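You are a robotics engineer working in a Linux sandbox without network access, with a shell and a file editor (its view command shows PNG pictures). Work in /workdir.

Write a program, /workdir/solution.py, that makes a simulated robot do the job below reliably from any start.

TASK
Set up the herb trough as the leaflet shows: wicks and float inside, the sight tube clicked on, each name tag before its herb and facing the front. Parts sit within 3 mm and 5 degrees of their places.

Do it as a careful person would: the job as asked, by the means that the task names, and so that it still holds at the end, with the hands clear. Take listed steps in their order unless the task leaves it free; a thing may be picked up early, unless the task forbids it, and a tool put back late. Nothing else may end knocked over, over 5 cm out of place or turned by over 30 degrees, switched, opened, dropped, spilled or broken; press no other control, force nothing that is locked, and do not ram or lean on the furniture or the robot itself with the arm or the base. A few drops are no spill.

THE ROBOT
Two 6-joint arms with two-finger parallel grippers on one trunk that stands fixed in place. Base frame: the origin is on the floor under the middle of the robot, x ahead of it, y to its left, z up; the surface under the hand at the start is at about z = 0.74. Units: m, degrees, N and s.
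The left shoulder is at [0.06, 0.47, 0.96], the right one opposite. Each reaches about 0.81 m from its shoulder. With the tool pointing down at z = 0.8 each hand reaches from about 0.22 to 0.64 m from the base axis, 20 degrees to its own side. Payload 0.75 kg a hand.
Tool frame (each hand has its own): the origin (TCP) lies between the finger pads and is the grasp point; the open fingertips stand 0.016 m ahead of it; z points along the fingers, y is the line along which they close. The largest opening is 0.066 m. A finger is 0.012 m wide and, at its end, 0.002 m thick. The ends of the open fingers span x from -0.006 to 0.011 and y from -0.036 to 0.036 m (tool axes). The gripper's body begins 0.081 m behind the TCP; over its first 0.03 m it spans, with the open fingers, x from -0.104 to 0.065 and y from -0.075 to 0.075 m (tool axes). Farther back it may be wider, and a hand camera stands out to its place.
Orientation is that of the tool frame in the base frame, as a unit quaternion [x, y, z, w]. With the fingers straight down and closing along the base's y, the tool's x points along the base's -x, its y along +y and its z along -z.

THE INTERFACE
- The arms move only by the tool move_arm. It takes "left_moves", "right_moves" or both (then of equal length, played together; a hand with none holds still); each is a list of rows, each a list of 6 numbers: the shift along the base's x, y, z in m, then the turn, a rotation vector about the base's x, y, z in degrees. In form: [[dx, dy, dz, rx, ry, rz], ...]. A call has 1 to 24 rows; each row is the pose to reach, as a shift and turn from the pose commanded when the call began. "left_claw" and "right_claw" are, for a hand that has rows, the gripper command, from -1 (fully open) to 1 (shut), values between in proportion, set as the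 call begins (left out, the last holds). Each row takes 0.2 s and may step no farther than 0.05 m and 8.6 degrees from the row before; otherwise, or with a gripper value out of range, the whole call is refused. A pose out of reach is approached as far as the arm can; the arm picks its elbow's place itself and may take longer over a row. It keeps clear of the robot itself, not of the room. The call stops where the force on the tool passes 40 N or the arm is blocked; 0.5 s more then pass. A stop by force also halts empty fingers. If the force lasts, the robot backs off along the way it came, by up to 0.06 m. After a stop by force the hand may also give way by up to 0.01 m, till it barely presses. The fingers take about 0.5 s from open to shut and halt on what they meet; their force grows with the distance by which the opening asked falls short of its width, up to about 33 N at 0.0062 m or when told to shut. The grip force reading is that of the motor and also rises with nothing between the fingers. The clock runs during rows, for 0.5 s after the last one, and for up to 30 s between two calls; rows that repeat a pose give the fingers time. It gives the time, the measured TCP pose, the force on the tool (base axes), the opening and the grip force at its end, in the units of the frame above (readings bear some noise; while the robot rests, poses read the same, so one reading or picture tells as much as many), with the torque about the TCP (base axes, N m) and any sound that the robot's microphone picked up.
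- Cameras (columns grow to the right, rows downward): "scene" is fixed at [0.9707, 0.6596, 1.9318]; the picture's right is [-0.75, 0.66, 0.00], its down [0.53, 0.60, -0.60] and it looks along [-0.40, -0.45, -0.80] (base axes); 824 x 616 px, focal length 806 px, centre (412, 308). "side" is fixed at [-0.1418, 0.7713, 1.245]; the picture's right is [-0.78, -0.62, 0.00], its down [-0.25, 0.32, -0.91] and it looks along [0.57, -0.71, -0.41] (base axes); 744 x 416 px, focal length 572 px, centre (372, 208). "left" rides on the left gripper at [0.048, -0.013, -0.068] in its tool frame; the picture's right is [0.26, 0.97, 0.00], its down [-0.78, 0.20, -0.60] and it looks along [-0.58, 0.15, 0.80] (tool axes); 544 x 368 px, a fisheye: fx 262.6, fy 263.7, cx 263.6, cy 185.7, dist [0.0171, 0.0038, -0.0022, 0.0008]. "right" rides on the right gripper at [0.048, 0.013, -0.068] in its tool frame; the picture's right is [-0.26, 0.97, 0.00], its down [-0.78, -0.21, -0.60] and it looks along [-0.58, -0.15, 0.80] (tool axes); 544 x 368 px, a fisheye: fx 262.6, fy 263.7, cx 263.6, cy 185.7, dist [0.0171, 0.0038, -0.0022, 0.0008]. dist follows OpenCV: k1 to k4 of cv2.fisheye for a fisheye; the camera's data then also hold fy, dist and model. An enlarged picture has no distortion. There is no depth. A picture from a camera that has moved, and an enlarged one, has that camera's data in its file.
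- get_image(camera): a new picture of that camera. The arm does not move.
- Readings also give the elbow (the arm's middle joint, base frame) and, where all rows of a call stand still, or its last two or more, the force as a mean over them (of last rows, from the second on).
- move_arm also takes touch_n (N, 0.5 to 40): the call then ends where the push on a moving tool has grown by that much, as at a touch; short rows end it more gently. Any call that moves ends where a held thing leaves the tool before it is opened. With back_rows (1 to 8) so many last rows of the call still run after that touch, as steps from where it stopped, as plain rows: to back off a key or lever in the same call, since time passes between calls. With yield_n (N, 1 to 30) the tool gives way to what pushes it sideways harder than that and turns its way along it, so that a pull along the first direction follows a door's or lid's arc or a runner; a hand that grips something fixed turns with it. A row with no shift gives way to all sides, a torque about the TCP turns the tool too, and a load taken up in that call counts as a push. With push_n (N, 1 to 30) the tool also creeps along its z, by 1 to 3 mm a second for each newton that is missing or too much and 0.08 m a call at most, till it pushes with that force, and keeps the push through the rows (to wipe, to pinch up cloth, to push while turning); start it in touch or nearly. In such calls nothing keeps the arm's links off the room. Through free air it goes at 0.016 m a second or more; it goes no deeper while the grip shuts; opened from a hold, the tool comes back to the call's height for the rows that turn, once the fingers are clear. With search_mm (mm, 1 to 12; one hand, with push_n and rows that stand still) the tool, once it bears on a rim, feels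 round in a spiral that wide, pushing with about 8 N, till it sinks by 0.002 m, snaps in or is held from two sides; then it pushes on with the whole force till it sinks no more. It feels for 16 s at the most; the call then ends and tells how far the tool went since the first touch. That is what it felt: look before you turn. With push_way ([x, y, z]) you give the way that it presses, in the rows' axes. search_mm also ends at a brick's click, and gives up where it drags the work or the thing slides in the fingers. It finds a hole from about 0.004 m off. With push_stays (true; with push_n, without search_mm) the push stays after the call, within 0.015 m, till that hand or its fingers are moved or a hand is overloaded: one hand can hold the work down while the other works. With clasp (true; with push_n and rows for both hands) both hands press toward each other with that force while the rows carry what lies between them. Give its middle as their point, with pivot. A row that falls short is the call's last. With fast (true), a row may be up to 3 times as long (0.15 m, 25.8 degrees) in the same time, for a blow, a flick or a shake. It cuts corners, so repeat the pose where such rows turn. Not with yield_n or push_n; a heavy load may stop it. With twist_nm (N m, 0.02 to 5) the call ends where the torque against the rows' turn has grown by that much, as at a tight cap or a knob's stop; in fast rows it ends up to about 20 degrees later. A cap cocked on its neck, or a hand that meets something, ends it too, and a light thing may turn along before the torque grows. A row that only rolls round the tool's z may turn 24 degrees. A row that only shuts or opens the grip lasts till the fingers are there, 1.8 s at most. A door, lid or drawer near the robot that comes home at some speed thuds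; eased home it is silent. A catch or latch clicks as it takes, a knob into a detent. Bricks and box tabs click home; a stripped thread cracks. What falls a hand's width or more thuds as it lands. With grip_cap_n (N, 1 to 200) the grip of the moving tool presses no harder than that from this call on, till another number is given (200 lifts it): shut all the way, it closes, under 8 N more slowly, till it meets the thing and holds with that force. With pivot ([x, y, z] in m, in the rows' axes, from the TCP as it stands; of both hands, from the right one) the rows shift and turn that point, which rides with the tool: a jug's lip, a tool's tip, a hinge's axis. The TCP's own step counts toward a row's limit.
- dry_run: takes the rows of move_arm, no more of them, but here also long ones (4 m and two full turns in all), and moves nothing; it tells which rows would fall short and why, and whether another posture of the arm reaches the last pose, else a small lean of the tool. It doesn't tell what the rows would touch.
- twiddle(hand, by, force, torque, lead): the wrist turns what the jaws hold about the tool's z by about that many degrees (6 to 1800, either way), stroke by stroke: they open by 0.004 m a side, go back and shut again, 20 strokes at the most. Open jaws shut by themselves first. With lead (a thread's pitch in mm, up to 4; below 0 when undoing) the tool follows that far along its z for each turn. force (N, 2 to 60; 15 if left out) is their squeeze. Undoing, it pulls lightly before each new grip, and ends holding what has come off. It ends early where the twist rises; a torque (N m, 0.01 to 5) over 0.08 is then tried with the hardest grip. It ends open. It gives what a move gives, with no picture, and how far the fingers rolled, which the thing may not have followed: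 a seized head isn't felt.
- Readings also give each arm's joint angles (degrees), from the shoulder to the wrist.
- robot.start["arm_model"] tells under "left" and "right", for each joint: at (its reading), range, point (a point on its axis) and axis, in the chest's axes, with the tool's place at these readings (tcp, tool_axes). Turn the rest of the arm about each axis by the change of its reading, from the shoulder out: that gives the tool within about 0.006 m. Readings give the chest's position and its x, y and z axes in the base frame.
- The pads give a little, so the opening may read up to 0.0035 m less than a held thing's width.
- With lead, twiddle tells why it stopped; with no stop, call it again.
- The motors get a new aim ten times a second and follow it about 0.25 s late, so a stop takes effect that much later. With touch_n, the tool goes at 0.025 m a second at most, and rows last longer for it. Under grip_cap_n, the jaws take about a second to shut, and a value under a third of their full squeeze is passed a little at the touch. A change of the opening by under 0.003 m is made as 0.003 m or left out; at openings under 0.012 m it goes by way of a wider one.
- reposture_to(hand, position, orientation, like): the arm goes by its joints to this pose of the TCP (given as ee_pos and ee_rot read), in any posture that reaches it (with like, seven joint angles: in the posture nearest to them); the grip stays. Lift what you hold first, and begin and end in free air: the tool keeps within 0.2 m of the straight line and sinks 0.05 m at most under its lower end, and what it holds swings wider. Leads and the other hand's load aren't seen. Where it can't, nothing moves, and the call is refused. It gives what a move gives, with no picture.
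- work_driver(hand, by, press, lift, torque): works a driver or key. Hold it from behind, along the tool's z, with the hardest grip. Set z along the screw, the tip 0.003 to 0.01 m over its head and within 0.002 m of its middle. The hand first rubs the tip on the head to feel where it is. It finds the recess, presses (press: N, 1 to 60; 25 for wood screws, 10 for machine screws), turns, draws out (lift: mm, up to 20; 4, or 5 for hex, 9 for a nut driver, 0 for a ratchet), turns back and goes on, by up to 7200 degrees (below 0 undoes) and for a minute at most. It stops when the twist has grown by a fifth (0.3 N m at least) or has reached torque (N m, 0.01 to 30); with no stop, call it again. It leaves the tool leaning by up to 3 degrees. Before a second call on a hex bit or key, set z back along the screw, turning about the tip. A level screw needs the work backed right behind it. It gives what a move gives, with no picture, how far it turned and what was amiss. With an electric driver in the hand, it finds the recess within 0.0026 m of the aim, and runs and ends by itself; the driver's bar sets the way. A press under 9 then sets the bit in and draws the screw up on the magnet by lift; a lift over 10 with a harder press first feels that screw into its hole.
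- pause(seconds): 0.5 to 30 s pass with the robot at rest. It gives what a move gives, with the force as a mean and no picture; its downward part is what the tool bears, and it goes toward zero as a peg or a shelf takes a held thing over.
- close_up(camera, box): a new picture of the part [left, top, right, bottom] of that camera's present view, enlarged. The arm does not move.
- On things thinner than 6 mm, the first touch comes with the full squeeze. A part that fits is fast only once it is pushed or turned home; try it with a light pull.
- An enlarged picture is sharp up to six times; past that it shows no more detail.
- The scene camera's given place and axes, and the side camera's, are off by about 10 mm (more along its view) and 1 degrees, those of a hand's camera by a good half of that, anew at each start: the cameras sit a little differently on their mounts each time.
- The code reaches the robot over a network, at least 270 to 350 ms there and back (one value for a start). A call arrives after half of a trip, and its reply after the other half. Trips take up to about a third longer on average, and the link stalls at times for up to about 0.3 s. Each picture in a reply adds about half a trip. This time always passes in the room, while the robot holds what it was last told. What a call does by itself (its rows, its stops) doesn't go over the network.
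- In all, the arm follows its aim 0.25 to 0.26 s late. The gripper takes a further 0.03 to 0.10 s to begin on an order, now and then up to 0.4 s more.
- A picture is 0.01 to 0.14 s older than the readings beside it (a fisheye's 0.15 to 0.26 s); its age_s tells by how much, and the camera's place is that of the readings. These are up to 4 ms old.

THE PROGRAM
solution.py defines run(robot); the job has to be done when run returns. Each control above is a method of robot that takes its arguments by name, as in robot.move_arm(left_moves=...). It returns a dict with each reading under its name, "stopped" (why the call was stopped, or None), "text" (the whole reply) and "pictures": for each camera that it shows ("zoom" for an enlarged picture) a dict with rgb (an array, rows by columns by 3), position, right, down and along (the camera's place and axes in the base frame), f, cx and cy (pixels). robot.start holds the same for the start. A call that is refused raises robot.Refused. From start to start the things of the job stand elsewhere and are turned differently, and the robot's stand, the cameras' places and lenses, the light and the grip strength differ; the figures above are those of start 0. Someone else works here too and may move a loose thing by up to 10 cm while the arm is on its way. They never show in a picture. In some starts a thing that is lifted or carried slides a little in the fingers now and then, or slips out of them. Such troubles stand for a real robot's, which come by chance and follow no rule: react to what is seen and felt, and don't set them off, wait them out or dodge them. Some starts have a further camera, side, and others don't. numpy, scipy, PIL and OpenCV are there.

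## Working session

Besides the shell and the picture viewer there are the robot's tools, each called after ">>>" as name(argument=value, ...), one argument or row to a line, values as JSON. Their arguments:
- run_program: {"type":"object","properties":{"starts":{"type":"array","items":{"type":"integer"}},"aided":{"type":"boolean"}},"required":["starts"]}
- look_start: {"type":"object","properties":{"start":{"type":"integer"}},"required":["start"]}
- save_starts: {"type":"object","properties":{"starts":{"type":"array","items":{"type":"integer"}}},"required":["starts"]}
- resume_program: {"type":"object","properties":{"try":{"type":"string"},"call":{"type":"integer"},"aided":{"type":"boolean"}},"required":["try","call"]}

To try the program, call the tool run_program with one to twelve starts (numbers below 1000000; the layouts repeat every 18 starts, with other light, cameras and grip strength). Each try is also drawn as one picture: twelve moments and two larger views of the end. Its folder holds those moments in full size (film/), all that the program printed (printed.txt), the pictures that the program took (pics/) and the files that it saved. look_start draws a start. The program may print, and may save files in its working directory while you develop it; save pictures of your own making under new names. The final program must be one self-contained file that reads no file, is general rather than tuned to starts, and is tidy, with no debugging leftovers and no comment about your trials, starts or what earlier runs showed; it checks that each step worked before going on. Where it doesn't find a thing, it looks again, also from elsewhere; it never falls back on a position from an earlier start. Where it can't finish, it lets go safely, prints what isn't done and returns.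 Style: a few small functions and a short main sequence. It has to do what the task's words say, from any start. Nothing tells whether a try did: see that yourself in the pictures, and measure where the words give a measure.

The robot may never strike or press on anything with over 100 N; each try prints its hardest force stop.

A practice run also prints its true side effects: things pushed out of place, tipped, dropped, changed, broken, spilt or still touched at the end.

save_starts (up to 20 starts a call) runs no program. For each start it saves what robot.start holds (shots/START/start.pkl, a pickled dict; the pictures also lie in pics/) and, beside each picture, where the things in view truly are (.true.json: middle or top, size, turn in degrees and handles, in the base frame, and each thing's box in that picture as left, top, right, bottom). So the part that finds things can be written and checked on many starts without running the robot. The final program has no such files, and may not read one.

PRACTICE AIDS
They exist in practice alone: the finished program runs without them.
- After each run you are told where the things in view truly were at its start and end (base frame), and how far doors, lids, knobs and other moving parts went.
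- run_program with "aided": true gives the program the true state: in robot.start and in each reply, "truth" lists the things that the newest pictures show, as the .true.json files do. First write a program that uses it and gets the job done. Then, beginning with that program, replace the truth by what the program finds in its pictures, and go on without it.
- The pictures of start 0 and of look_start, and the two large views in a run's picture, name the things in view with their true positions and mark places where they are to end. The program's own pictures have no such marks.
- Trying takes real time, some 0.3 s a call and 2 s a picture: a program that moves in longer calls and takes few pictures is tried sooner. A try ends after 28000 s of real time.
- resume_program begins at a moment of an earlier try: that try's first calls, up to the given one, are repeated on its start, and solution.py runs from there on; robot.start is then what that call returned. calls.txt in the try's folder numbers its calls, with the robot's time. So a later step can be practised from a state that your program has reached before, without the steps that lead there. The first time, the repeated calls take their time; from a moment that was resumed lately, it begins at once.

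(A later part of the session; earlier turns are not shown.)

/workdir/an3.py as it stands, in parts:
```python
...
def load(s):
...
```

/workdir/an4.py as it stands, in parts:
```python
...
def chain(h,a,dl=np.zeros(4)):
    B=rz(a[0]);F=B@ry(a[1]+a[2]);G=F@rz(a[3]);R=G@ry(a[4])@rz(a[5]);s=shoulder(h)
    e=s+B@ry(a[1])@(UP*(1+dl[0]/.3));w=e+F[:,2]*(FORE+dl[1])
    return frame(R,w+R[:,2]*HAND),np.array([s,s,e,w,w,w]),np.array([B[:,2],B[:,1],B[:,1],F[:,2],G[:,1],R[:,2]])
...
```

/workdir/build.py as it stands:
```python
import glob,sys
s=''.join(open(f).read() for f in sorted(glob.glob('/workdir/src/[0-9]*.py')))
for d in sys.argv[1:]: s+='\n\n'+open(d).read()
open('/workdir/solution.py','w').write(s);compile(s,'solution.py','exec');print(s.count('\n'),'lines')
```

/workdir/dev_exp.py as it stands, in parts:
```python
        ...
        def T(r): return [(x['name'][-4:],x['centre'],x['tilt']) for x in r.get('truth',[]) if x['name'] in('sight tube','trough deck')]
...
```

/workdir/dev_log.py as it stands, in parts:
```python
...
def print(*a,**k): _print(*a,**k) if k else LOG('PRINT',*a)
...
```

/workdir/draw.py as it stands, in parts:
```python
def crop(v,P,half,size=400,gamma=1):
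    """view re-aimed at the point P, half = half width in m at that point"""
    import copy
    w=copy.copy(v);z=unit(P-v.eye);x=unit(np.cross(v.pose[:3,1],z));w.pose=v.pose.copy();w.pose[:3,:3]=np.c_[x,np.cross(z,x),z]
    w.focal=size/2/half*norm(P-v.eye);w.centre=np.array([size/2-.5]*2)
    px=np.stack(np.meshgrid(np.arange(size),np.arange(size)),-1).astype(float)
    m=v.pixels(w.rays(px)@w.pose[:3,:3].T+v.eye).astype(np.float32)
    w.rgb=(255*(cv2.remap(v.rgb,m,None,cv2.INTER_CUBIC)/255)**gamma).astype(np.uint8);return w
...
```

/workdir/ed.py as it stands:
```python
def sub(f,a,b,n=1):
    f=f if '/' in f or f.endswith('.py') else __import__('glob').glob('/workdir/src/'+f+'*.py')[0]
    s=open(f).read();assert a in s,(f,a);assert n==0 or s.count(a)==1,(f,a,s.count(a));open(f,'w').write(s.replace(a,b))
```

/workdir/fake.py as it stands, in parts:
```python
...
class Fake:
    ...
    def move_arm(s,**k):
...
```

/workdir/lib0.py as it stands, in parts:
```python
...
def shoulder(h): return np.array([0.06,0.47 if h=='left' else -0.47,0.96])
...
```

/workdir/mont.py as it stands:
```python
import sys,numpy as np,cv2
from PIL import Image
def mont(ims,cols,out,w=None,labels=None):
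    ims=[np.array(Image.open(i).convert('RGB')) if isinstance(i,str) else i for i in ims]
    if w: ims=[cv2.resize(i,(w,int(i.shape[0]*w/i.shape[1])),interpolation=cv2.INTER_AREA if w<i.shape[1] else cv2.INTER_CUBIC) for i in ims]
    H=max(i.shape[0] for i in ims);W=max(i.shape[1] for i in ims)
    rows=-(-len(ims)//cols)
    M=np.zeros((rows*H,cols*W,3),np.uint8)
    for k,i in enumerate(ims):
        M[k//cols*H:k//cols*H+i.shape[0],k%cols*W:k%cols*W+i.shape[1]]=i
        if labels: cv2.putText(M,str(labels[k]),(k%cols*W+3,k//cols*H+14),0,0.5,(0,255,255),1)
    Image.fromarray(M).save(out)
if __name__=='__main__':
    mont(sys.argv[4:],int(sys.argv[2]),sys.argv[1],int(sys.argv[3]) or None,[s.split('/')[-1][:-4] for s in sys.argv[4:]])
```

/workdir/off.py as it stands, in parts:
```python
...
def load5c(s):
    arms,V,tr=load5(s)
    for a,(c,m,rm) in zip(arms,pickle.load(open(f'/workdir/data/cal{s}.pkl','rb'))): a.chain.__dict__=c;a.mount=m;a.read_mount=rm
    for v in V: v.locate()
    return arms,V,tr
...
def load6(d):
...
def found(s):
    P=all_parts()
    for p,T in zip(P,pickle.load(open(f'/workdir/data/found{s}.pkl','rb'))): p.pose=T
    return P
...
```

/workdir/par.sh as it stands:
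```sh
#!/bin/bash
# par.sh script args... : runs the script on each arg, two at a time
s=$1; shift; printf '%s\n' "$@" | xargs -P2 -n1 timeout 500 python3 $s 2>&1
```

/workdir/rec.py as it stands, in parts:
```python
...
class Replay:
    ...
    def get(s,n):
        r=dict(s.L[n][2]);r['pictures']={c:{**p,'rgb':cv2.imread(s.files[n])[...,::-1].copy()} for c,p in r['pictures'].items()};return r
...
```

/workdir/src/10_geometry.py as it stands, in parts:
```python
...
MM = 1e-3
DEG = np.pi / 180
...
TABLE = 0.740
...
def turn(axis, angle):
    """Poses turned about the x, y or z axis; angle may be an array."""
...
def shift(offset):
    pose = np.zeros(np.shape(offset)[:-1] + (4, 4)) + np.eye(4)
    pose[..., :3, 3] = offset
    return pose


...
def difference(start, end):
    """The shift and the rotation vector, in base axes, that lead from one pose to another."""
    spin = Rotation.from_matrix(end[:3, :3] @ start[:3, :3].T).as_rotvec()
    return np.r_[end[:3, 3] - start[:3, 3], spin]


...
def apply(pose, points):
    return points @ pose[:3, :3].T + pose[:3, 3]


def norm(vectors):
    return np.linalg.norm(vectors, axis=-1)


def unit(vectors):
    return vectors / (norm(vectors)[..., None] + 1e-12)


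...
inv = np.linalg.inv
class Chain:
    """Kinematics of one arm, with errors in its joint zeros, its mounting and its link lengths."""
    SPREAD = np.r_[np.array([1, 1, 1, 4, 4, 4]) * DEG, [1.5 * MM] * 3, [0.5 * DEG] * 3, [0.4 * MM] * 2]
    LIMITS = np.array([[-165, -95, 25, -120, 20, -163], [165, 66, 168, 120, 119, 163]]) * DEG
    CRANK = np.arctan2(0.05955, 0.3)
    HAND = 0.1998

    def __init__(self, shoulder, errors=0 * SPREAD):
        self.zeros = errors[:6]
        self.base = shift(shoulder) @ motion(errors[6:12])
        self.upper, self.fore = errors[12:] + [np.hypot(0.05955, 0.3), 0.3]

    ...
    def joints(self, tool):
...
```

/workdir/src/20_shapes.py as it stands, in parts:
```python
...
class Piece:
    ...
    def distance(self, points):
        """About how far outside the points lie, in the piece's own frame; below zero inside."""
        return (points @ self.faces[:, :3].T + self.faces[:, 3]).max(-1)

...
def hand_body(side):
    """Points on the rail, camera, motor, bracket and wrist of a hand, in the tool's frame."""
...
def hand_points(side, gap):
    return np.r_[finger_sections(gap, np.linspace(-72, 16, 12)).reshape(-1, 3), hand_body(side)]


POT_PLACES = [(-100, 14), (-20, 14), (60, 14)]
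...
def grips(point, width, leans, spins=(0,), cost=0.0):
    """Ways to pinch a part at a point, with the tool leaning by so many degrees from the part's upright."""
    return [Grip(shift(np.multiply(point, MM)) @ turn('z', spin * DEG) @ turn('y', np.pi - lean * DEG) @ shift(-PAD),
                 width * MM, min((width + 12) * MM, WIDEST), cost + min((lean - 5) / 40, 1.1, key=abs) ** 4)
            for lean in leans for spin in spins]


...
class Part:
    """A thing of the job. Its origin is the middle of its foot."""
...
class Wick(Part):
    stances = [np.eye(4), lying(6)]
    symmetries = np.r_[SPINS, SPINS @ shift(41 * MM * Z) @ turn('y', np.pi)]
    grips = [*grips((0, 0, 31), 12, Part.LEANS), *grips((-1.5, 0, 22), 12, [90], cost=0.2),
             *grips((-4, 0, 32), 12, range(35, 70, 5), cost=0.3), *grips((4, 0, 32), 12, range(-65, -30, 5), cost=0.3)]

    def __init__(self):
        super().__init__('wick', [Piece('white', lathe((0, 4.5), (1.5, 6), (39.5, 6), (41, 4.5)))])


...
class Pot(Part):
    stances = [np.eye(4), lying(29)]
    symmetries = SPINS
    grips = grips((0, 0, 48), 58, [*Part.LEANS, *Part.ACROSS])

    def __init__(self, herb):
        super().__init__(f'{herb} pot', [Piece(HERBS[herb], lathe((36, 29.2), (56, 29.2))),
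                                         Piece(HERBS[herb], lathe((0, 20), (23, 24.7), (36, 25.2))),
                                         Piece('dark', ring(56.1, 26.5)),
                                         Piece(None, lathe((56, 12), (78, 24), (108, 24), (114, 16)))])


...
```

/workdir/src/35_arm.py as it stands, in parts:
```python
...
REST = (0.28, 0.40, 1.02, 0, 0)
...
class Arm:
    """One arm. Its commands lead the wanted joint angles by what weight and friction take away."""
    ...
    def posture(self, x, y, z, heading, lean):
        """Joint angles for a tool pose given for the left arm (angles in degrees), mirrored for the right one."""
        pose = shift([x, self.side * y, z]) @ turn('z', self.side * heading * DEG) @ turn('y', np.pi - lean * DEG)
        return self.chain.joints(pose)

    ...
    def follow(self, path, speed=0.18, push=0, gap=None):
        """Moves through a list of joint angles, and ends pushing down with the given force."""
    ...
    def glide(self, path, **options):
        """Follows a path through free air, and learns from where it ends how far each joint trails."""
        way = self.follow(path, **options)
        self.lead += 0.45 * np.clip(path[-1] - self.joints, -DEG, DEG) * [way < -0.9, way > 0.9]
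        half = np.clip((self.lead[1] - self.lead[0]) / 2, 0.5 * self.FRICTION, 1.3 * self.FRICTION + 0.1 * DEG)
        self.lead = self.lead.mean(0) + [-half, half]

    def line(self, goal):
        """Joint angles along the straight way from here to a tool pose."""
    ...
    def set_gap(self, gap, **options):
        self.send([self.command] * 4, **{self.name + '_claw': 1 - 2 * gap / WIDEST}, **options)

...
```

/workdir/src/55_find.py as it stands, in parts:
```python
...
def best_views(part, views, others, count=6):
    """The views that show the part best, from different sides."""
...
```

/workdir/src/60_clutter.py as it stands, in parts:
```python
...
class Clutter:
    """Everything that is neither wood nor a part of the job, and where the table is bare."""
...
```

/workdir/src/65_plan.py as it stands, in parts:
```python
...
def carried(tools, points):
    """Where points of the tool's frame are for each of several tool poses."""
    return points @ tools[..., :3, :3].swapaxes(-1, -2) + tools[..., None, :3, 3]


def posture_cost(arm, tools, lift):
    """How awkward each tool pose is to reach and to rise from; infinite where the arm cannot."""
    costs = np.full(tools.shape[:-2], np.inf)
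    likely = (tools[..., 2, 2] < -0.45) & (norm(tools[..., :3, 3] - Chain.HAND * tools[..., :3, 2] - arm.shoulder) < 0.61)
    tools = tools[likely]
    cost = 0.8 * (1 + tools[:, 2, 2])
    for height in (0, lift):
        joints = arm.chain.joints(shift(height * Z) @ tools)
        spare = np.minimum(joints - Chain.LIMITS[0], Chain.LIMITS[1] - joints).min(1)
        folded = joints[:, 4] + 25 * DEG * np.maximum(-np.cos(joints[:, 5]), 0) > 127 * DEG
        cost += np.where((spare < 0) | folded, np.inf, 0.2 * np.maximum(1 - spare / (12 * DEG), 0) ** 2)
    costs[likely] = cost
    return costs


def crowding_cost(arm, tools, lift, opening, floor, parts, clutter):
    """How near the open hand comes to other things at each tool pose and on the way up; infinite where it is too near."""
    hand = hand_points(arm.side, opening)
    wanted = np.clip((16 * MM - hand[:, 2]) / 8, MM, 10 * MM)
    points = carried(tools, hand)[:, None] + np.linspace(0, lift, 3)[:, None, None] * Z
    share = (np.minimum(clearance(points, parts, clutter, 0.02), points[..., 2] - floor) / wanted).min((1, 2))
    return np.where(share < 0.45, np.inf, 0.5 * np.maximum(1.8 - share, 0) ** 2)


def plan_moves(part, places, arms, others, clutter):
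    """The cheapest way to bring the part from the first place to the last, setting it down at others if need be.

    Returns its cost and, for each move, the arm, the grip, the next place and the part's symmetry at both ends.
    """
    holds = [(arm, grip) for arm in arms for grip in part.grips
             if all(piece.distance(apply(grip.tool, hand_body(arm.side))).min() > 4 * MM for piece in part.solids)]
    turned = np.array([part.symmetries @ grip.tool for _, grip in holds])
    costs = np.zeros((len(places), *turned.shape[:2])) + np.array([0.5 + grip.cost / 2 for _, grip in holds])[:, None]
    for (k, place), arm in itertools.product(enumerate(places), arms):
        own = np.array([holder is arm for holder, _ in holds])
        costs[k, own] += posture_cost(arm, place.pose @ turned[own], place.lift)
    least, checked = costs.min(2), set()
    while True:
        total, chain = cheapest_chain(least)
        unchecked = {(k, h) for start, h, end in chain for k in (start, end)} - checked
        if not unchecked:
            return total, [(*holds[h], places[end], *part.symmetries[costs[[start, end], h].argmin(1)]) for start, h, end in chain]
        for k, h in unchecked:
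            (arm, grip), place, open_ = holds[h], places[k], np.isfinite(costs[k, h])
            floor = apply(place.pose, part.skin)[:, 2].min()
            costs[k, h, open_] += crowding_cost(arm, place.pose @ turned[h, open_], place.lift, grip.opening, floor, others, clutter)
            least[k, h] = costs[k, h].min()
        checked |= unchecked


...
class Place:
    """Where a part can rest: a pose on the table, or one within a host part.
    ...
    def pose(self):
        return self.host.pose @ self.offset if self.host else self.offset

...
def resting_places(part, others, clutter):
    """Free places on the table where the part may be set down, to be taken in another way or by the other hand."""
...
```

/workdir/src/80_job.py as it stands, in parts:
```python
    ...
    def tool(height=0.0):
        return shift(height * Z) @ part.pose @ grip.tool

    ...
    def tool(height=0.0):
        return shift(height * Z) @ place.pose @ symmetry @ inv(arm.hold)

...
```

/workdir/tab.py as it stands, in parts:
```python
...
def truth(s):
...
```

View /workdir/v/hard.png

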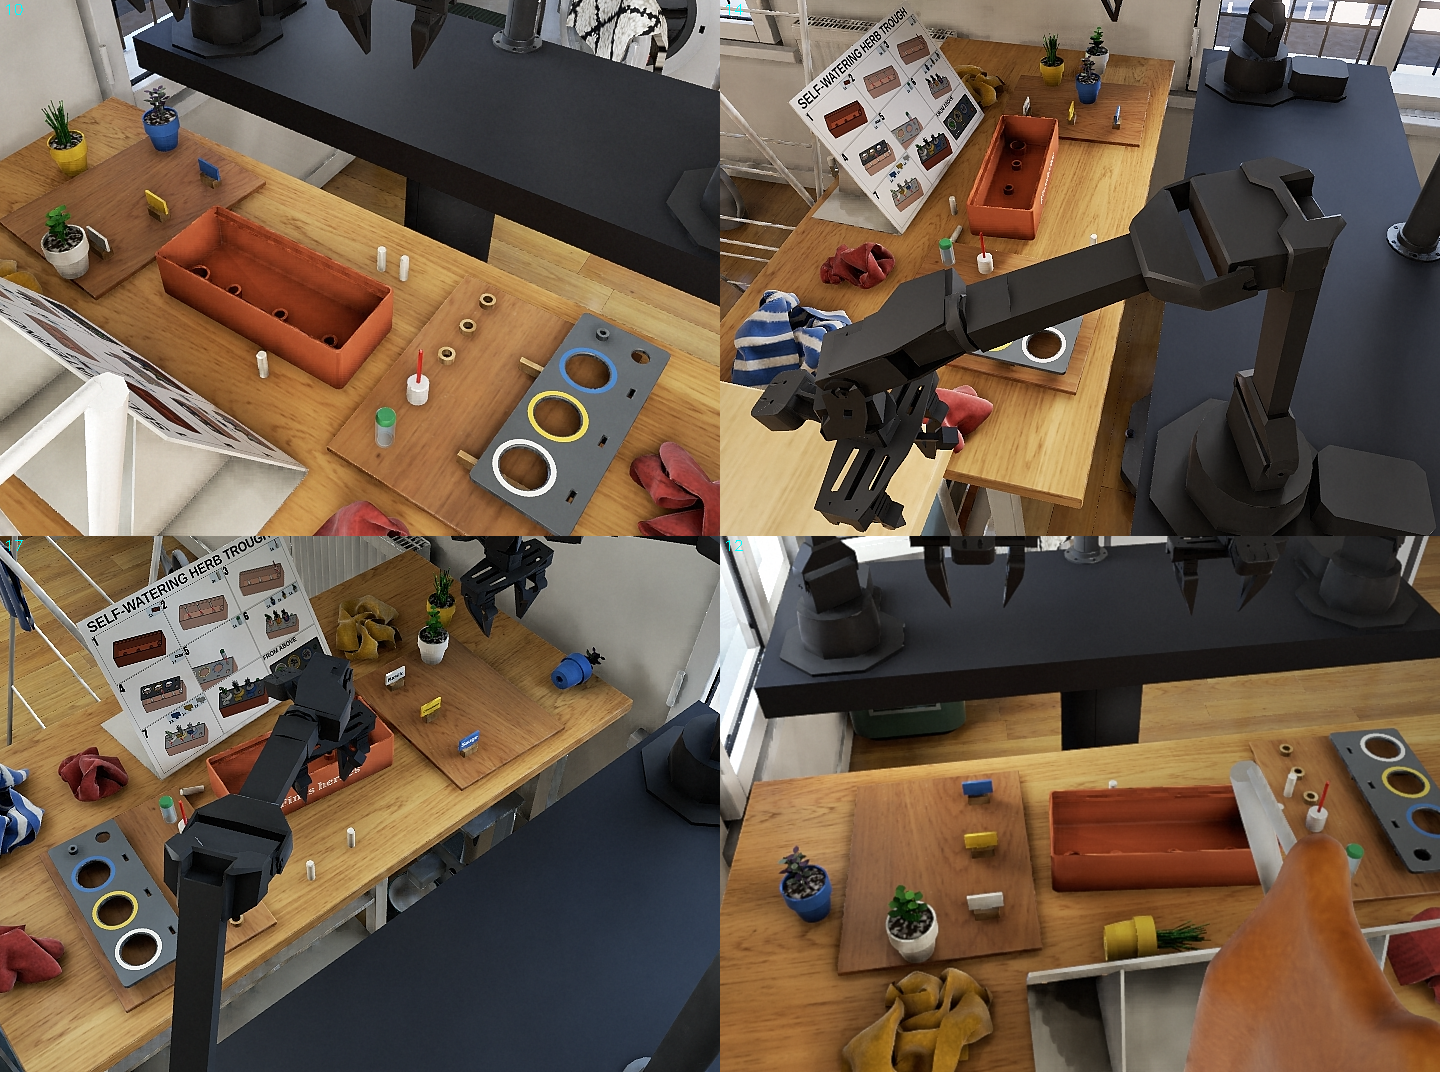

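```bash
cd /workdir && cat tab.py | head -20; cat > t_hard.py <<'E'
from off import *
from tab import truth
for s in range(18):
    tr=truth(s);T=[t for t in tr if t['name']=='herb trough'][0]
    o=[]
    for t in tr:
        if any(k in t['name'] for k in('wick','pot','float','tube','tag')) and 'board' not in t['name']:
            c=np.array(t['centre']);d=min(norm(c[:2]-[.06,.47]),norm(c[:2]-[.06,-.47]))
            if d>.585 or t.get('tilt',0)>10: o.append((t['name'][:9],t['centre'],'yaw',t.get('yaw'),'tilt',t.get('tilt'),'d %.3f'%d))
    print(s,T['centre'][:2],T.get('yaw'),*o)
E
python3 t_hard.py
```

```text
import json,pickle,numpy as np,glob
def truth(s):
    out=[]
    for f in sorted(glob.glob(f'shots/{s}/pics/000_*.true.json')):
        for x in json.load(open(f))['things']:
            key=(x['name'],tuple(x.get('centre',x.get('top',[]))))
            m=[i for i,y in enumerate(out) if (y['name'],tuple(y.get('centre',y.get('top',[]))))==key]
            if not m: out.append(x)
            elif 'size' in x: out[m[0]]=x
    return out
if __name__=='__main__':
  for name in ['herb trough','trough deck','trough deck board','herb pot board','gauge float','sight tube','basil pot','chives pot','sage pot','basil name tag','sage name tag','wick stick']:
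    print('==',name)
    for s in range(18):
        print('  ',s,' | '.join(f"{x.get('centre')} y{x.get('yaw')} t{x.get('tilt')}" for x in truth(s) if x['name']==name))
  print(set(x['name'] for s in range(18) for x in truth(s)))
  print([x for s in range(18) for x in truth(s) if 'size' not in x])
  for s in range(18):
    d=pickle.load(open(f'shots/{s}/start.pkl','rb'))
    print(s, d['left_ee_pos'], d['right_ee_pos'], d['chest position'], {k:(np.round(v['position'],2).tolist(),v['f']) for k,v in d['pictures'].items() if k in('scene','side')},d['arm_model']['left']['point'][1])
0 [0.494, -0.009] -87.0
1 [0.443, -0.023] -88.0 ('wick stic', [0.355, 0.166, 0.746], 'yaw', -7.0, 'tilt', 90, 'd 0.424')
2 [0.516, -0.024] -89.0 ('basil nam', [0.61, -0.26, 0.769], 'yaw', -90.0, 'tilt', 0, 'd 0.589') ('wick stic', [0.329, 0.294, 0.746], 'yaw', -99.0, 'tilt', 90, 'd 0.321') ('gauge flo', [0.582, 0.196, 0.793], 'yaw', -39.0, 'tilt', 0, 'd 0.590') ('sight tub', [0.636, 0.212, 0.774], 'yaw', 87.0, 'tilt', 0, 'd 0.631')
3 [0.437, -0.016] -92.0
4 [0.499, -0.056] -88.0 ('sight tub', [0.589, 0.174, 0.774], 'yaw', 88.0, 'tilt', 0, 'd 0.606')
5 [0.54, -0.004] -87.0 ('basil pot', [0.696, -0.068, 0.769], 'yaw', -18.0, 'tilt', 90, 'd 0.752') ('basil nam', [0.611, -0.255, 0.769], 'yaw', -86.0, 'tilt', 0, 'd 0.591') ('sage pot', [0.661, -0.568, 0.769], 'yaw', -173.0, 'tilt', 90, 'd 0.609') ('sight tub', [0.604, 0.23, 0.774], 'yaw', 91.0, 'tilt', 0, 'd 0.595')
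6 [0.493, -0.026] -88.0 ('basil pot', [0.613, -0.165, 0.797], 'yaw', -18.0, 'tilt', 0, 'd 0.632') ('wick stic', [0.614, 0.07, 0.761], 'yaw', 25.0, 'tilt', 0, 'd 0.683') ('wick stic', [0.638, 0.121, 0.761], 'yaw', -103.0, 'tilt', 0, 'd 0.675')
7 [0.487, -0.061] -89.0 ('chives po', [0.445, -0.621, 0.769], 'yaw', 172.0, 'tilt', 90, 'd 0.414')
8 [0.444, -0.053] -90.0 ('wick stic', [0.57, 0.061, 0.761], 'yaw', 111.0, 'tilt', 0, 'd 0.654')
9 [0.552, 0.004] -92.0 ('basil nam', [0.625, -0.264, 0.769], 'yaw', -90.0, 'tilt', 0, 'd 0.601') ('wick stic', [0.647, 0.18, 0.77], 'yaw', -3.0, 'tilt', 0, 'd 0.655') ('sight tub', [0.625, 0.225, 0.774], 'yaw', 90.0, 'tilt', 0, 'd 0.616')
10 [0.488, -0.008] -89.0 ('wick stic', [0.579, 0.049, 0.761], 'yaw', -125.0, 'tilt', 0, 'd 0.668')
11 [0.484, -0.072] -95.0 ('basil pot', [0.685, -0.546, 0.797], 'yaw', -180.0, 'tilt', 0, 'd 0.630') ('wick stic', [0.628, 0.105, 0.761], 'yaw', -20.0, 'tilt', 0, 'd 0.675') ('sight tub', [0.587, 0.175, 0.774], 'yaw', -95.0, 'tilt', 0, 'd 0.604')
12 [0.538, -0.017] -96.0 ('basil pot', [0.65, -0.348, 0.806], 'yaw', -90.0, 'tilt', 0, 'd 0.602') ('basil nam', [0.61, -0.26, 0.769], 'yaw', -90.0, 'tilt', 0, 'd 0.589') ('chives po', [0.693, -0.063, 0.769], 'yaw', -4.0, 'tilt', 90, 'd 0.753') ('sight tub', [0.615, 0.227, 0.774], 'yaw', 88.0, 'tilt', 0, 'd 0.606')
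13 [0.538, -0.017] -90.0 ('basil nam', [0.613, -0.254, 0.769], 'yaw', -90.0, 'tilt', 0, 'd 0.594') ('wick stic', [0.449, 0.008, 0.761], 'yaw', 170.0, 'tilt', 0, 'd 0.604') ('sight tub', [0.61, 0.23, 0.774], 'yaw', 92.0, 'tilt', 0, 'd 0.600')
14 [0.504, -0.105] -85.0 ('wick stic', [0.576, 0.057, 0.746], 'yaw', -3.0, 'tilt', 90, 'd 0.661') ('wick stic', [0.602, -0.003, 0.761], 'yaw', 112.0, 'tilt', 0, 'd 0.715') ('sight tub', [0.562, 0.13, 0.774], 'yaw', 88.0, 'tilt', 0, 'd 0.606')
15 [0.435, -0.01] -90.0 ('wick stic', [0.548, 0.019, 0.761], 'yaw', 76.0, 'tilt', 0, 'd 0.664') ('chives po', [0.553, -0.069, 0.797], 'yaw', -114.0, 'tilt', 0, 'd 0.635')
16 [0.549, -0.054] -95.0 ('basil pot', [0.432, -0.123, 0.769], 'yaw', -174.0, 'tilt', 90, 'd 0.509') ('basil nam', [0.626, -0.306, 0.769], 'yaw', -90.0, 'tilt', 0, 'd 0.589') ('sight tub', [0.625, 0.175, 0.774], 'yaw', 90.0, 'tilt', 0, 'd 0.637')
17 [0.536, -0.013] -97.0 ('wick stic', [0.622, 0.159, 0.751], 'yaw', 164.0, 'tilt', 105, 'd 0.642') ('chives po', [0.697, -0.482, 0.797], 'yaw', 57.0, 'tilt', 0, 'd 0.637') ('sage pot', [0.406, -0.573, 0.769], 'yaw', -178.0, 'tilt', 90, 'd 0.361') ('sight tub', [0.594, 0.219, 0.774], 'yaw', 120.0, 'tilt', 0, 'd 0.590')
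```

```bash
cd /workdir && python3 - <<'E'
from ed import sub
sub('60','''def clearance(points, parts, clutter, enough=0.03):
    """How far each point is from the nearest part or clutter."""
    flat = points.reshape(-1, 3)
    distances = np.minimum(clutter.distance(flat), enough)
''','''def body_distance(points):
    """How far each point is from the robot's platform and the feet of its arms."""
    x, y, z = points.T
    foot = np.maximum(np.hypot(x - 0.06, abs(y) - 0.47) - 0.1 + 0.4 * (z - 0.9), z - 1.02)
    return np.minimum(np.maximum(x - 0.19, z - 0.84), foot)


def clearance(points, parts, clutter, enough=0.03):
    """How far each point is from the nearest part, the clutter or the robot's body."""
    flat = points.reshape(-1, 3)
    distances = np.minimum(np.minimum(clutter.distance(flat), body_distance(flat)), enough)
''')
sub('65','''        cost += np.where((spare < 0) | folded, np.inf, 0.2 * np.maximum(1 - spare / (12 * DEG), 0) ** 2)
''','''        stretched = np.clip((46 * DEG - joints[:, 2]) / (14 * DEG), 0, None)
        cost += np.where((spare < 0) | folded, np.inf, 0.2 * np.maximum(1 - spare / (12 * DEG), 0) ** 2 + stretched ** 2)
''')
E
cat > t_hard.py <<'E'
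import off
from off import *
R={10:'011',14:'011',17:'011',12:'011',7:'011',1:'011'}
def setup(s):
    d=f'runs/{R.get(s,"006")}_start{s}'
    arms,V,_=load6(d) if os.path.exists(d) else load5c(s);P=found(s)
    from tab import truth
    if s in(10,14):
        c=[t['centre'] for t in truth(s) if 'wick' in t['name'] and min(norm(apply(p.pose,p.middle)-t['centre']) for p in P[-3:])>.02][0]
        P[-1].pose=shift([c[0],c[1],TABLE])
    return arms,V,P,Clutter(V,P)
def goal_of(p,P):
    T=P[0].pose;D=T@shift(58*MM*Z)
    if isinstance(p,Wick): return Place(T@shift(np.r_[POT_PLACES[0],5]*MM),lift=.08)
    return Place(D@shift(np.r_[POT_PLACES[P.index(p)-2],-21]*MM),lift=.055)
if __name__=='__main__':
  s=int(sys.argv[1]);arms,V,P,C=setup(s);T0=P[0].pose
  for p in P:
    c=apply(p.pose,p.middle)
    if isinstance(p,(Wick,Pot)) and (min(norm(c[:2]-a.shoulder[:2]) for a in arms)>.62 or not p.upright):
        out=[]
        for dx in (0,.025,.045,.09,9):
            P[0].pose=shift(-dx*X)@T0 if dx<1 else T0;O=[o for o in P if o is not p and (dx<1 or o is not P[0])];t=time.time()
            cost,m=plan_moves(p,[Place(p.pose),*resting_places(p,O,C),goal_of(p,P)],arms,O,C)
            out.append('%.1f/%d'%(cost,len(m))+(' lean%d el%d'%(np.arccos(-(p.pose@m[0][3]@m[0][1].tool)[2,2])/DEG,m[0][0].chain.joints(p.pose@m[0][3]@m[0][1].tool)[2]/DEG) if m else '')+' %.0fs'%(time.time()-t))
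        print(s,p.name,c.round(3),'up' if p.upright else 'lying',out)
E
./par.sh t_hard.py 10 14 17 12 5 6 8 1 2
```

```text
10 wick [0.58 0.05 0.76] up ['inf/0 1s', '4.0/2 lean35 el40 1s', '2.5/1 lean29 el42 0s', '1.6/1 lean25 el42 0s', '1.4/1 lean29 el52 0s']
14 wick [0.57 0.06 0.75] lying ['inf/0 2s', 'inf/0 1s', 'inf/0 1s', 'inf/0 1s', 'inf/0 1s']
14 wick [ 0.6  -0.    0.76] up ['inf/0 1s', 'inf/0 1s', '4.2/2 lean45 el47 1s', '2.7/1 lean40 el43 0s', '2.3/1 lean40 el43 0s']
12 chives pot [ 0.69 -0.07  0.77] lying ['inf/0 4s', 'inf/0 4s', 'inf/0 4s', 'inf/0 4s', 'inf/0 3s']
17 chives pot [ 0.7  -0.48  0.8 ] up ['1.6/1 lean34 el64 1s', '1.4/1 lean29 el58 0s', '1.2/1 lean24 el57 0s', '1.1/1 lean19 el49 0s', '1.6/1 lean34 el64 0s']
17 sage pot [ 0.41 -0.57  0.77] lying ['4.7/2 lean17 el113 5s', '4.7/2 lean17 el113 5s', '4.7/2 lean17 el113 6s', '4.8/2 lean17 el113 6s', '4.7/2 lean17 el113 5s']
17 wick [0.62 0.16 0.75] lying ['inf/0 1s', 'inf/0 1s', 'inf/0 2s', 'inf/0 2s', 'inf/0 1s']
6 basil pot [ 0.62 -0.17  0.8 ] up ['2.2/2 lean20 el49 1s', '1.6/1 lean35 el54 0s', '1.4/1 lean30 el63 0s', '1.2/1 lean25 el57 0s', '2.0/1 lean40 el67 0s']
6 wick [0.62 0.07 0.76] up ['inf/0 1s', '2.9/1 lean34 el46 1s', '2.6/1 lean29 el41 0s', '2.5/1 lean29 el41 0s', '1.7/1 lean34 el51 0s']
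6 wick [0.64 0.12 0.76] up ['2.1/1 lean29 el46 0s', '2.1/1 lean29 el47 0s', '2.1/1 lean29 el47 0s', '2.1/1 lean29 el47 0s', '1.5/1 lean29 el47 0s']
8 wick [0.57 0.06 0.76] up ['2.2/1 lean24 el41 1s', '1.7/1 lean24 el49 0s', '1.6/1 lean24 el51 0s', '1.4/1 lean24 el51 0s', '1.3/1 lean24 el51 0s']
1 wick [0.35 0.16 0.75] lying ['4.3/2 lean45 el121 4s', '4.3/2 lean45 el121 4s', '4.3/2 lean40 el120 3s', '4.3/2 lean45 el121 3s', '3.3/1 lean44 el64 1s']
5 basil pot [ 0.69 -0.07  0.77] lying ['inf/0 4s', 'inf/0 4s', 'inf/0 4s', 'inf/0 4s', 'inf/0 4s']
5 sage pot [ 0.66 -0.57  0.77] lying ['5.0/2 lean31 el60 5s', '5.0/2 lean31 el60 5s', '5.0/2 lean31 el60 6s', '5.0/2 lean31 el60 5s', '5.0/2 lean31 el60 5s']
2 wick [0.33 0.29 0.75] lying ['inf/0 2s', 'inf/0 2s', 'inf/0 2s', 'inf/0 2s', 'inf/0 2s']
```

```bash
cd /workdir && cat > t_why.py <<'E'
from t_hard import *
s,name=sys.argv[1].split(':');s=int(s);arms,V,P,C=setup(s)
p=[p for p in P if p.name.startswith(name) and not p.upright][0];O=[o for o in P if o is not p];print(s,p.name,p.pose[:3,3],p.pose[:3,2])
G=list(p.grips)
if isinstance(p,Pot): G+=grips((0,0,26),50,[-135,-120,-105,105,120,135])+grips((0,0,48),58,[-150,-135,135,150])
L=[];floor=apply(p.pose,p.skin)[:,2].min();print('floor',floor)
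for a in arms:
  for g in G:
    T=p.pose@p.symmetries@g.tool;c=posture_cost(a,T,.03);H=hand_points(a.side,g.opening);w=np.clip((16*MM-H[:,2])/8,MM,10*MM)
    own=min(pc.distance(apply(g.tool,hand_body(a.side))).min() for pc in p.solids)
    for t,cc in zip(T,c):
        if np.isfinite(cc):
            pts=apply(t,H);d={'floor':pts[:,2]-floor,'clut':C.distance(pts),'body':body_distance(pts)}
            for o in O:
                if norm(o.pose[:3,3]-t[:3,3])<.3: d[o.name]=np.min([pc.distance(apply(inv(o.pose),pts)) for pc in o.solids],0)
            d={k:round(float((v-.45*w).min()/MM),1) for k,v in d.items()};d['own']=round(own/MM-4)
            L.append((sum(min(v,0) for k,v in d.items() if k!='trough')+.1*min(0,d.get('trough',0)),a.name[0],int(g.width/MM),'lean%d'%(np.arccos(-t[2,2])/DEG),'ytilt%d'%(np.arcsin(t[2,1])/DEG),'gl%d'%(np.arccos(-g.tool[2,2])/DEG),'c%.1f'%cc,{k:v for k,v in d.items() if v<0}))
L.sort(key=lambda l:-l[0]);print(len(L));[print('  ',*l[1:]) for l in L[:7]]
E
./par.sh t_why.py 12:chives 5:basil 2:wick 14:wick 17:wick
```

```text
5 basil pot [ 0.67 -0.12  0.77] [ 0.36  0.93 -0.05]
floor 0.7399532693443791
0
12 chives pot [ 0.69 -0.13  0.77] [ 0.12  0.99 -0.05]
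floor 0.739296233598715
0
2 wick [0.35 0.29 0.75] [-0.99  0.15 -0.  ]
floor 0.7398519278404316
361
   l 12 lean4 ytilt-4 gl90 c0.0 {}
   l 12 lean30 ytilt5 gl59 c0.4 {}
   l 12 lean35 ytilt5 gl54 c0.3 {'floor': -0.2}
   l 12 lean5 ytilt-5 gl90 c0.0 {'floor': -0.3}
   l 12 lean5 ytilt5 gl90 c0.0 {'floor': -0.3}
   l 12 lean25 ytilt5 gl65 c0.1 {'deck': -0.8}
   l 12 lean29 ytilt15 gl65 c0.1 {'floor': -2.0}
14 wick [0.57 0.08 0.75] [-0.04 -1.   -0.01]
floor 0.7400164624814614
84
   l 12 lean30 ytilt18 gl65 c0.1 {'floor': -2.3, 'float': -2.0, 'sight tube': -0.4}
   l 12 lean30 ytilt-18 gl65 c0.1 {'floor': -2.3, 'float': -2.7}
   l 12 lean28 ytilt-28 gl90 c0.3 {'floor': -5.0, 'trough': -4.0}
   l 12 lean34 ytilt-18 gl59 c0.1 {'floor': -2.6, 'float': -1.1, 'sight tube': -1.9}
   l 12 lean28 ytilt28 gl90 c0.4 {'floor': -5.1, 'trough': -6.0}
   l 12 lean34 ytilt18 gl59 c0.1 {'floor': -2.6, 'float': -2.0, 'sight tube': -1.4}
   l 12 lean38 ytilt18 gl54 c0.2 {'floor': -2.7, 'float': -1.5, 'sight tube': -2.7}
17 wick [0.62 0.14 0.75] [0.23 0.94 0.24]
floor 0.7413497661205385
104
   l 12 lean27 ytilt-22 gl90 c0.2 {'floor': -0.7, 'trough': -5.4}
   l 12 lean27 ytilt22 gl90 c0.2 {'floor': -1.4, 'trough': -5.9}
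   l 12 lean36 ytilt-32 gl90 c0.2 {'floor': -2.4, 'trough': -4.4}
   l 12 lean36 ytilt32 gl90 c0.2 {'floor': -3.2, 'trough': -6.2, 'float': -0.9}
   l 12 lean45 ytilt-41 gl90 c0.3 {'floor': -3.8, 'trough': -6.0, 'float': -0.5}
   l 12 lean16 ytilt13 gl65 c0.4 {'float': -0.7, 'sight tube': -5.3}
   l 12 lean24 ytilt22 gl65 c0.1 {'float': -1.1, 'sight tube': -6.3}
```

```bash
cd /workdir && python3 - <<'E'
import pickle
d=pickle.load(open('shots/5/start.pkl','rb'));print(d['arm_model']['right']['range'])
from ed import sub
sub('10','[[-165, -95, 25, -120, 20, -163]','[[-165, -95, 22, -120, 8, -163]')
sub('t_why.py',"G+=grips((0,0,26),50,[-135,-120,-105,105,120,135])+grips((0,0,48),58,[-150,-135,135,150])","A=[*range(-145,-80,5),*range(85,150,5)];G=grips((0,0,24),50,A)+grips((0,0,46),58,A)")
E
./par.sh t_why.py 12:chives 5:basil; python3 - <<'E'
from off import *
from t_hard import *
ims=[]
for s in (12,5):
    arms,V,P,C=setup(s);p=[p for p in P if isinstance(p,Pot) and not p.upright][0]
    for v in best_views(p,V,[o for o in P if o is not p],3): ims.append(crop(v,apply(p.pose,p.middle),.14,400).rgb)
mont(ims,3,'v/hard.png')
E
```

```text
[[-175.0, 175.0], [-104.0, 70.0], [0.0, 0.0], [2.0, 178.0], [-175.0, 175.0], [-105.0, 126.0], [-175.0, 175.0]]
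5 basil pot [ 0.67 -0.12  0.77] [ 0.36  0.93 -0.05]
floor 0.7399532693443791
18
   r 50 lean57 ytilt-39 gl140 c0.7 {'trough': -5.8}
   r 50 lean57 ytilt-29 gl145 c0.6 {'trough': -6.0}
   r 50 lean48 ytilt39 gl125 c0.5 {'trough': -6.2}
   r 50 lean51 ytilt-39 gl130 c0.5 {'trough': -6.3}
   r 50 lean45 ytilt-29 gl130 c0.5 {'trough': -6.5}
   r 50 lean49 ytilt-29 gl135 c0.5 {'trough': -6.5}
   r 50 lean53 ytilt-29 gl140 c0.6 {'trough': -6.5}
12 chives pot [ 0.69 -0.13  0.77] [ 0.12  0.99 -0.05]
floor 0.739296233598715
11
   r 50 lean54 ytilt44 gl130 c0.6 {'trough': -3.7}
   r 50 lean52 ytilt44 gl125 c0.5 {'trough': -5.4}
   r 50 lean54 ytilt-44 gl130 c0.6 {'trough': -5.6}
   r 50 lean50 ytilt44 gl119 c0.5 {'trough': -5.9}
   r 50 lean50 ytilt-44 gl119 c0.5 {'trough': -6.0}
   r 50 lean48 ytilt-44 gl115 c0.5 {'trough': -6.1}
   r 50 lean57 ytilt-44 gl135 c0.7 {'trough': -6.1}
```

View /workdir/v/hard.png

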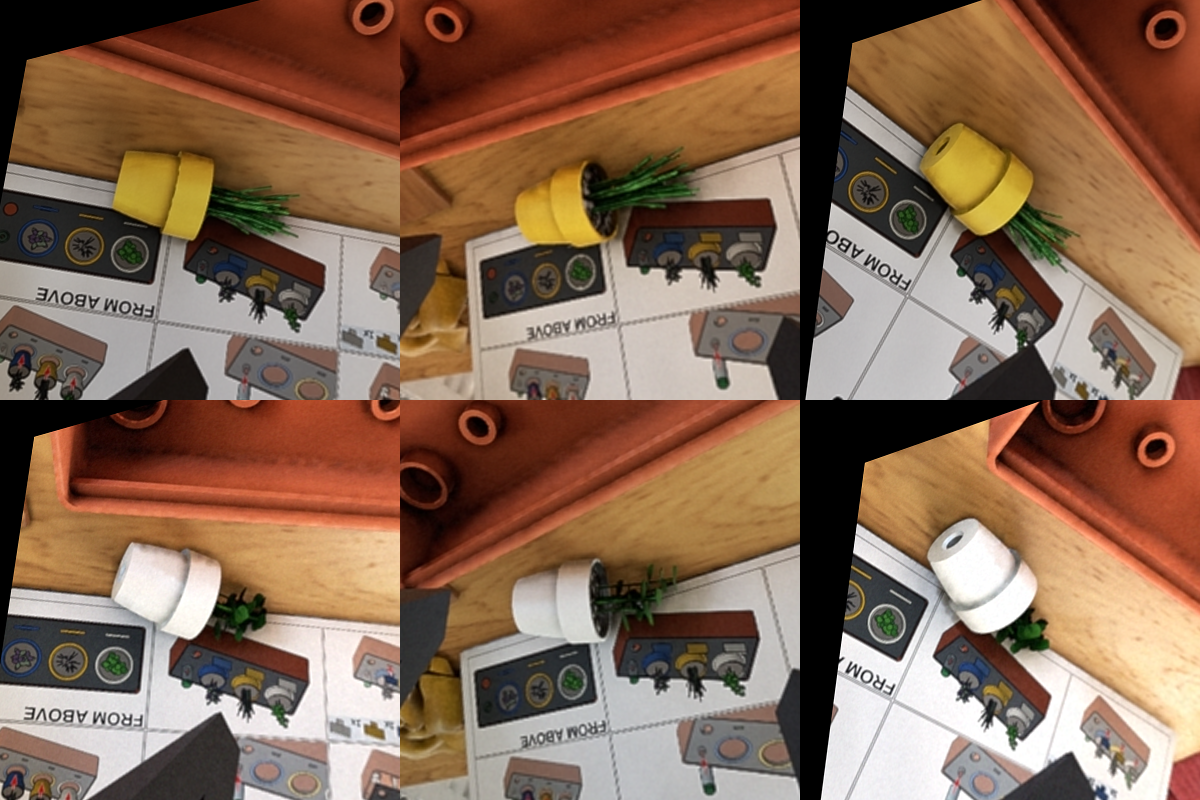

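```bash
cd /workdir && python3 - <<'E'
from ed import sub
sub('65','''def posture_cost(''','''def withdrawn(tools, distance):
    """Tool poses raised as steeply as it goes without the fingers brushing what lies between them."""
    closing = tools[..., :3, 1]
    return shift(distance * unit(Z - closing * closing[..., 2:])) @ tools


def posture_cost(''')
sub('65','arm.chain.joints(shift(height * Z) @ tools)','arm.chain.joints(withdrawn(tools, height))')
sub('65','''def crowding_cost(arm, tools, lift, opening, floor, parts, clutter):''','''def crowding_cost(arm, tools, lift, grip, floor, parts, clutter):''')
sub('65','''    hand = hand_points(arm.side, opening)
''','''    hand = hand_points(arm.side, grip.opening)
''')
sub('65','''    points = carried(tools, hand)[:, None] + np.linspace(0, lift, 3)[:, None, None] * Z
    share = (np.minimum(clearance(points, parts, clutter, 0.02), points[..., 2] - floor) / wanted).min((1, 2))
''','''    points = np.array([carried(withdrawn(tools, height), hand) for height in (0, lift / 2, lift)])
    heights = carried(tools, hand_points(arm.side, grip.width))[..., 2] - floor
    share = (np.minimum(clearance(points, parts, clutter, 0.02).min(0), heights) / wanted).min(1)
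''')
sub('65','place.lift, grip.opening, floor','place.lift, grip, floor')
sub('65','cost = 0.8 * (1 + tools[:, 2, 2])','cost = 0.8 * (1 + tools[:, 2, 2]) + abs(tools[:, 2, 1])')
sub('20','''    grips = [*grips((0, 0, 31), 12, Part.LEANS), *grips((-1.5, 0, 22), 12, [90], cost=0.2),
''','''    grips = [*grips((0, 0, 31), 12, Part.LEANS), *grips((-2, 0, 22), 12, [90], cost=0.2),
             *grips((-4.2, 0, 22), 12, [70, 80], cost=1), *grips((4.2, 0, 22), 12, [-70, -80], cost=1),
''')
sub('20','''    grips = grips((0, 0, 48), 58, [*Part.LEANS, *Part.ACROSS])
''','''    grips = [*grips((0, 0, 48), 58, [*Part.LEANS, *Part.ACROSS]),
             *grips((0, 0, 12), 48, [*range(-150, -85, 5), *range(90, 155, 5)], cost=1)]
''')
sub('t_hard.py','(0,.025,.045,.09,9)','(0,.04,.06,.09,9)')
E
./par.sh t_hard.py 10 14 17 12 5 6 2
```

```text
10 wick [0.58 0.05 0.76] up ['inf/0 1s', '2.8/1 lean29 el42 1s', '2.1/1 lean25 el41 0s', '1.6/1 lean25 el42 0s', '1.4/1 lean29 el52 0s']
14 wick [0.57 0.06 0.75] lying ['inf/0 2s', 'inf/0 2s', '8.5/2 lean20 el45 24s', '8.8/3 lean20 el45 31s', '7.5/2 lean20 el45 24s']
14 wick [ 0.6  -0.    0.76] up ['inf/0 1s', '4.5/2 lean45 el44 1s', '3.6/1 lean45 el47 1s', '2.7/1 lean40 el43 0s', '2.3/1 lean40 el43 0s']
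12 chives pot [ 0.69 -0.07  0.77] lying ['inf/0 4s', '7.0/2 lean45 el46 6s', '6.8/2 lean45 el46 6s', '6.8/2 lean45 el46 6s', '6.8/2 lean45 el46 6s']
17 chives pot [ 0.7  -0.48  0.8 ] up ['1.6/1 lean34 el64 1s', '1.2/1 lean24 el57 0s', '1.2/1 lean24 el57 0s', '1.1/1 lean19 el49 0s', '1.6/1 lean34 el64 0s']
17 sage pot [ 0.41 -0.57  0.77] lying ['4.8/2 lean17 el113 5s', '4.8/2 lean17 el113 5s', '4.8/2 lean17 el113 5s', '5.0/2 lean29 el122 6s', '4.8/2 lean17 el113 5s']
17 wick [0.62 0.16 0.75] lying ['9.8/3 lean14 el38 45s', '8.1/2 lean23 el55 18s', '7.4/2 lean27 el49 16s', '7.0/2 lean27 el49 14s', '6.5/2 lean27 el47 27s']
6 basil pot [ 0.62 -0.17  0.8 ] up ['2.2/2 lean20 el49 1s', '1.4/1 lean30 el63 0s', '1.4/1 lean30 el67 0s', '1.2/1 lean25 el57 0s', '2.0/1 lean40 el73 0s']
6 wick [0.62 0.07 0.76] up ['inf/0 1s', '2.9/1 lean29 el38 1s', '2.5/1 lean29 el41 0s', '2.5/1 lean29 el41 0s', '1.7/1 lean34 el51 0s']
6 wick [0.64 0.12 0.76] up ['2.2/1 lean29 el46 0s', '2.1/1 lean29 el47 0s', '2.1/1 lean29 el47 0s', '2.1/1 lean29 el47 0s', '1.5/1 lean29 el47 0s']
5 basil pot [ 0.69 -0.07  0.77] lying ['inf/0 4s', 'inf/0 4s', '6.8/2 lean45 el45 5s', '6.9/2 lean45 el51 6s', '6.7/2 lean45 el51 4s']
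5 sage pot [ 0.66 -0.57  0.77] lying ['5.7/2 lean31 el60 5s', '5.2/2 lean31 el60 5s', '5.2/2 lean31 el60 5s', '5.2/2 lean31 el60 5s', '5.7/2 lean31 el60 5s']
2 wick [0.33 0.29 0.75] lying ['7.3/3 lean4 el128 45s', '6.6/2 lean4 el128 20s', '6.5/2 lean4 el128 20s', '6.5/2 lean4 el128 21s', '5.2/1 lean35 el148 9s']
```

```bash
cd /workdir && cat > dev_exp.py <<'E'
def run(robot):
    t=[x for x in robot.start['truth'] if x['name']=='herb trough'][0];c=t['centre']
    arm=Arm(robot,'right');o=Arm(robot,'left');o.glide([o.posture(*REST)]);arm.glide([arm.posture(*REST)])
    T=shift([c[0]-.056,c[1]-.05,.80])@turn('z',t['yaw']*DEG+np.pi)@turn('y',np.pi-20*DEG)
    print((arm.chain.joints(T)/DEG).round())
    arm.glide([arm.chain.joints(shift(.12*Z)@T)]);arm.glide(arm.line(T));arm.set_gap(0);print(arm.gap,arm.reading['right_contact_force'])
    arm.follow(arm.line(shift(-.09*X)@arm.tool),speed=.05);print(arm.gap,arm.reading['right_contact_force'],difference(T,arm.tool))
    arm.set_gap(.04);arm.glide(arm.line(shift(.1*Z)@arm.tool))
    arm.set_gap(0)
    T=shift([.27,-.1,.755])@turn('y',np.pi);arm.glide(arm.line(shift(.15*Z)@T));arm.glide(arm.line(T))
    r=robot.move_arm(right_moves=[[0]*6]*3,push_n=6,search_mm=3,push_way=[0,0,-1]);print(r['text'].split('\n')[-3:],r['right_ee_pos'],r['time_s']-arm.reading['time_s'])
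    r=robot.move_arm(right_moves=[[0]*6]*3);print(r['right_ee_pos'],r['right_contact_force'])
    r=robot.move_arm(right_moves=[[0,0,.04,0,0,0]]*3);print(r['right_ee_pos'])
E
python3 build.py dev_exp.py
```

```text
1506 lines
```

>>> run_program(
  starts=[5],
  aided=true,
)

```text
start 5: the program ran to its end; ended at 46 s after 14 calls; force stops 0; side effects: herb chives on the floor; picture: runs/014_start5/film.png
truly, at the start (base frame, m): herb trough middle [0.54, -0.004, 0.777], turned -87.0 degrees; trough deck middle [0.483, 0.358, 0.768], turned 1.0 degrees; basil pot middle [0.696, -0.068, 0.769], turned -18.0 degrees; basil name tag middle [0.611, -0.255, 0.769], turned -86.0 degrees; wick stick middle [0.35, 0.074, 0.761], turned -71.0 degrees; chives pot middle [0.385, -0.098, 0.797], turned -85.0 degrees; chives name tag middle [0.506, -0.262, 0.769], turned -86.0 degrees; wick stick middle [0.506, 0.192, 0.77], turned 66.0 degrees; sage pot middle [0.661, -0.568, 0.769], turned -173.0 degrees; sage name tag middle [0.401, -0.269, 0.769], turned -86.0 degrees; wick stick middle [0.373, 0.142, 0.761], turned 145.0 degrees; gauge float middle [0.534, 0.229, 0.793], turned 91.0 degrees; sight tube middle [0.604, 0.23, 0.774], turned 91.0 degrees; trough deck board middle [0.483, 0.303, 0.752], turned -89.0 degrees; herb pot board middle [0.51, -0.322, 0.752], turned -86.0 degrees
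truly, at the end (base frame, m): herb trough middle [0.462, -0.014, 0.777], turned -93.0 degrees; trough deck middle [0.483, 0.358, 0.768], turned 1.0 degrees; basil pot middle [0.696, -0.068, 0.769], turned -18.0 degrees; basil name tag middle [0.611, -0.255, 0.769], turned -86.0 degrees; wick stick middle [0.35, 0.074, 0.761], turned -71.0 degrees; chives pot middle [-0.018, -0.653, 0.029], turned -76.0 degrees; chives name tag middle [0.506, -0.262, 0.769], turned -86.0 degrees; wick stick middle [0.506, 0.192, 0.77], turned 66.0 degrees; sage pot middle [0.661, -0.568, 0.769], turned -173.0 degrees; sage name tag middle [0.401, -0.269, 0.769], turned -86.0 degrees; wick stick middle [0.373, 0.142, 0.761], turned 145.0 degrees; gauge float middle [0.534, 0.229, 0.793], turned 91.0 degrees; sight tube middle [0.604, 0.23, 0.774], turned 91.0 degrees; herb pot board middle [0.51, -0.322, 0.752], turned -86.0 degrees; trough deck board middle [0.483, 0.303, 0.752], turned -89.0 degrees; red sock middle [0.508, 0.525, 0.759], its own corners (two of the hem, then the upper outer ends) [[0.585, 0.537, 0.747], [0.481, 0.544, 0.741], [0.499, 0.512, 0.741], [0.496, 0.466, 0.743]], the middle of its top edge [0.533, 0.539, 0.797], 34% lying open
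[ 39.  52.  60.  19.  58. -63.]
0.0084 [-1.3, -1.7, 2.7]
0.0084 [8.7, 6.9, -3.1] [-0.0858     -0.0037     -0.0055     -0.00069365  0.00269473  0.00557672]
['the right tool went since the first touch: [-0.0006, 0.0007, -0.0201]', 'chest position: [0.0, -0.0, 0.96]', 'chest axes: [[1.0, 0.0, 0.0], [0.0, 1.0, 0.0], [0.0, 0.0, 1.0]]'] [0.2617, -0.1022, 0.672] 13.299999999999997
[0.2617, -0.1021, 0.6719] [-2.6, -1.7, 3.5]
[0.262, -0.1035, 0.7041]
```

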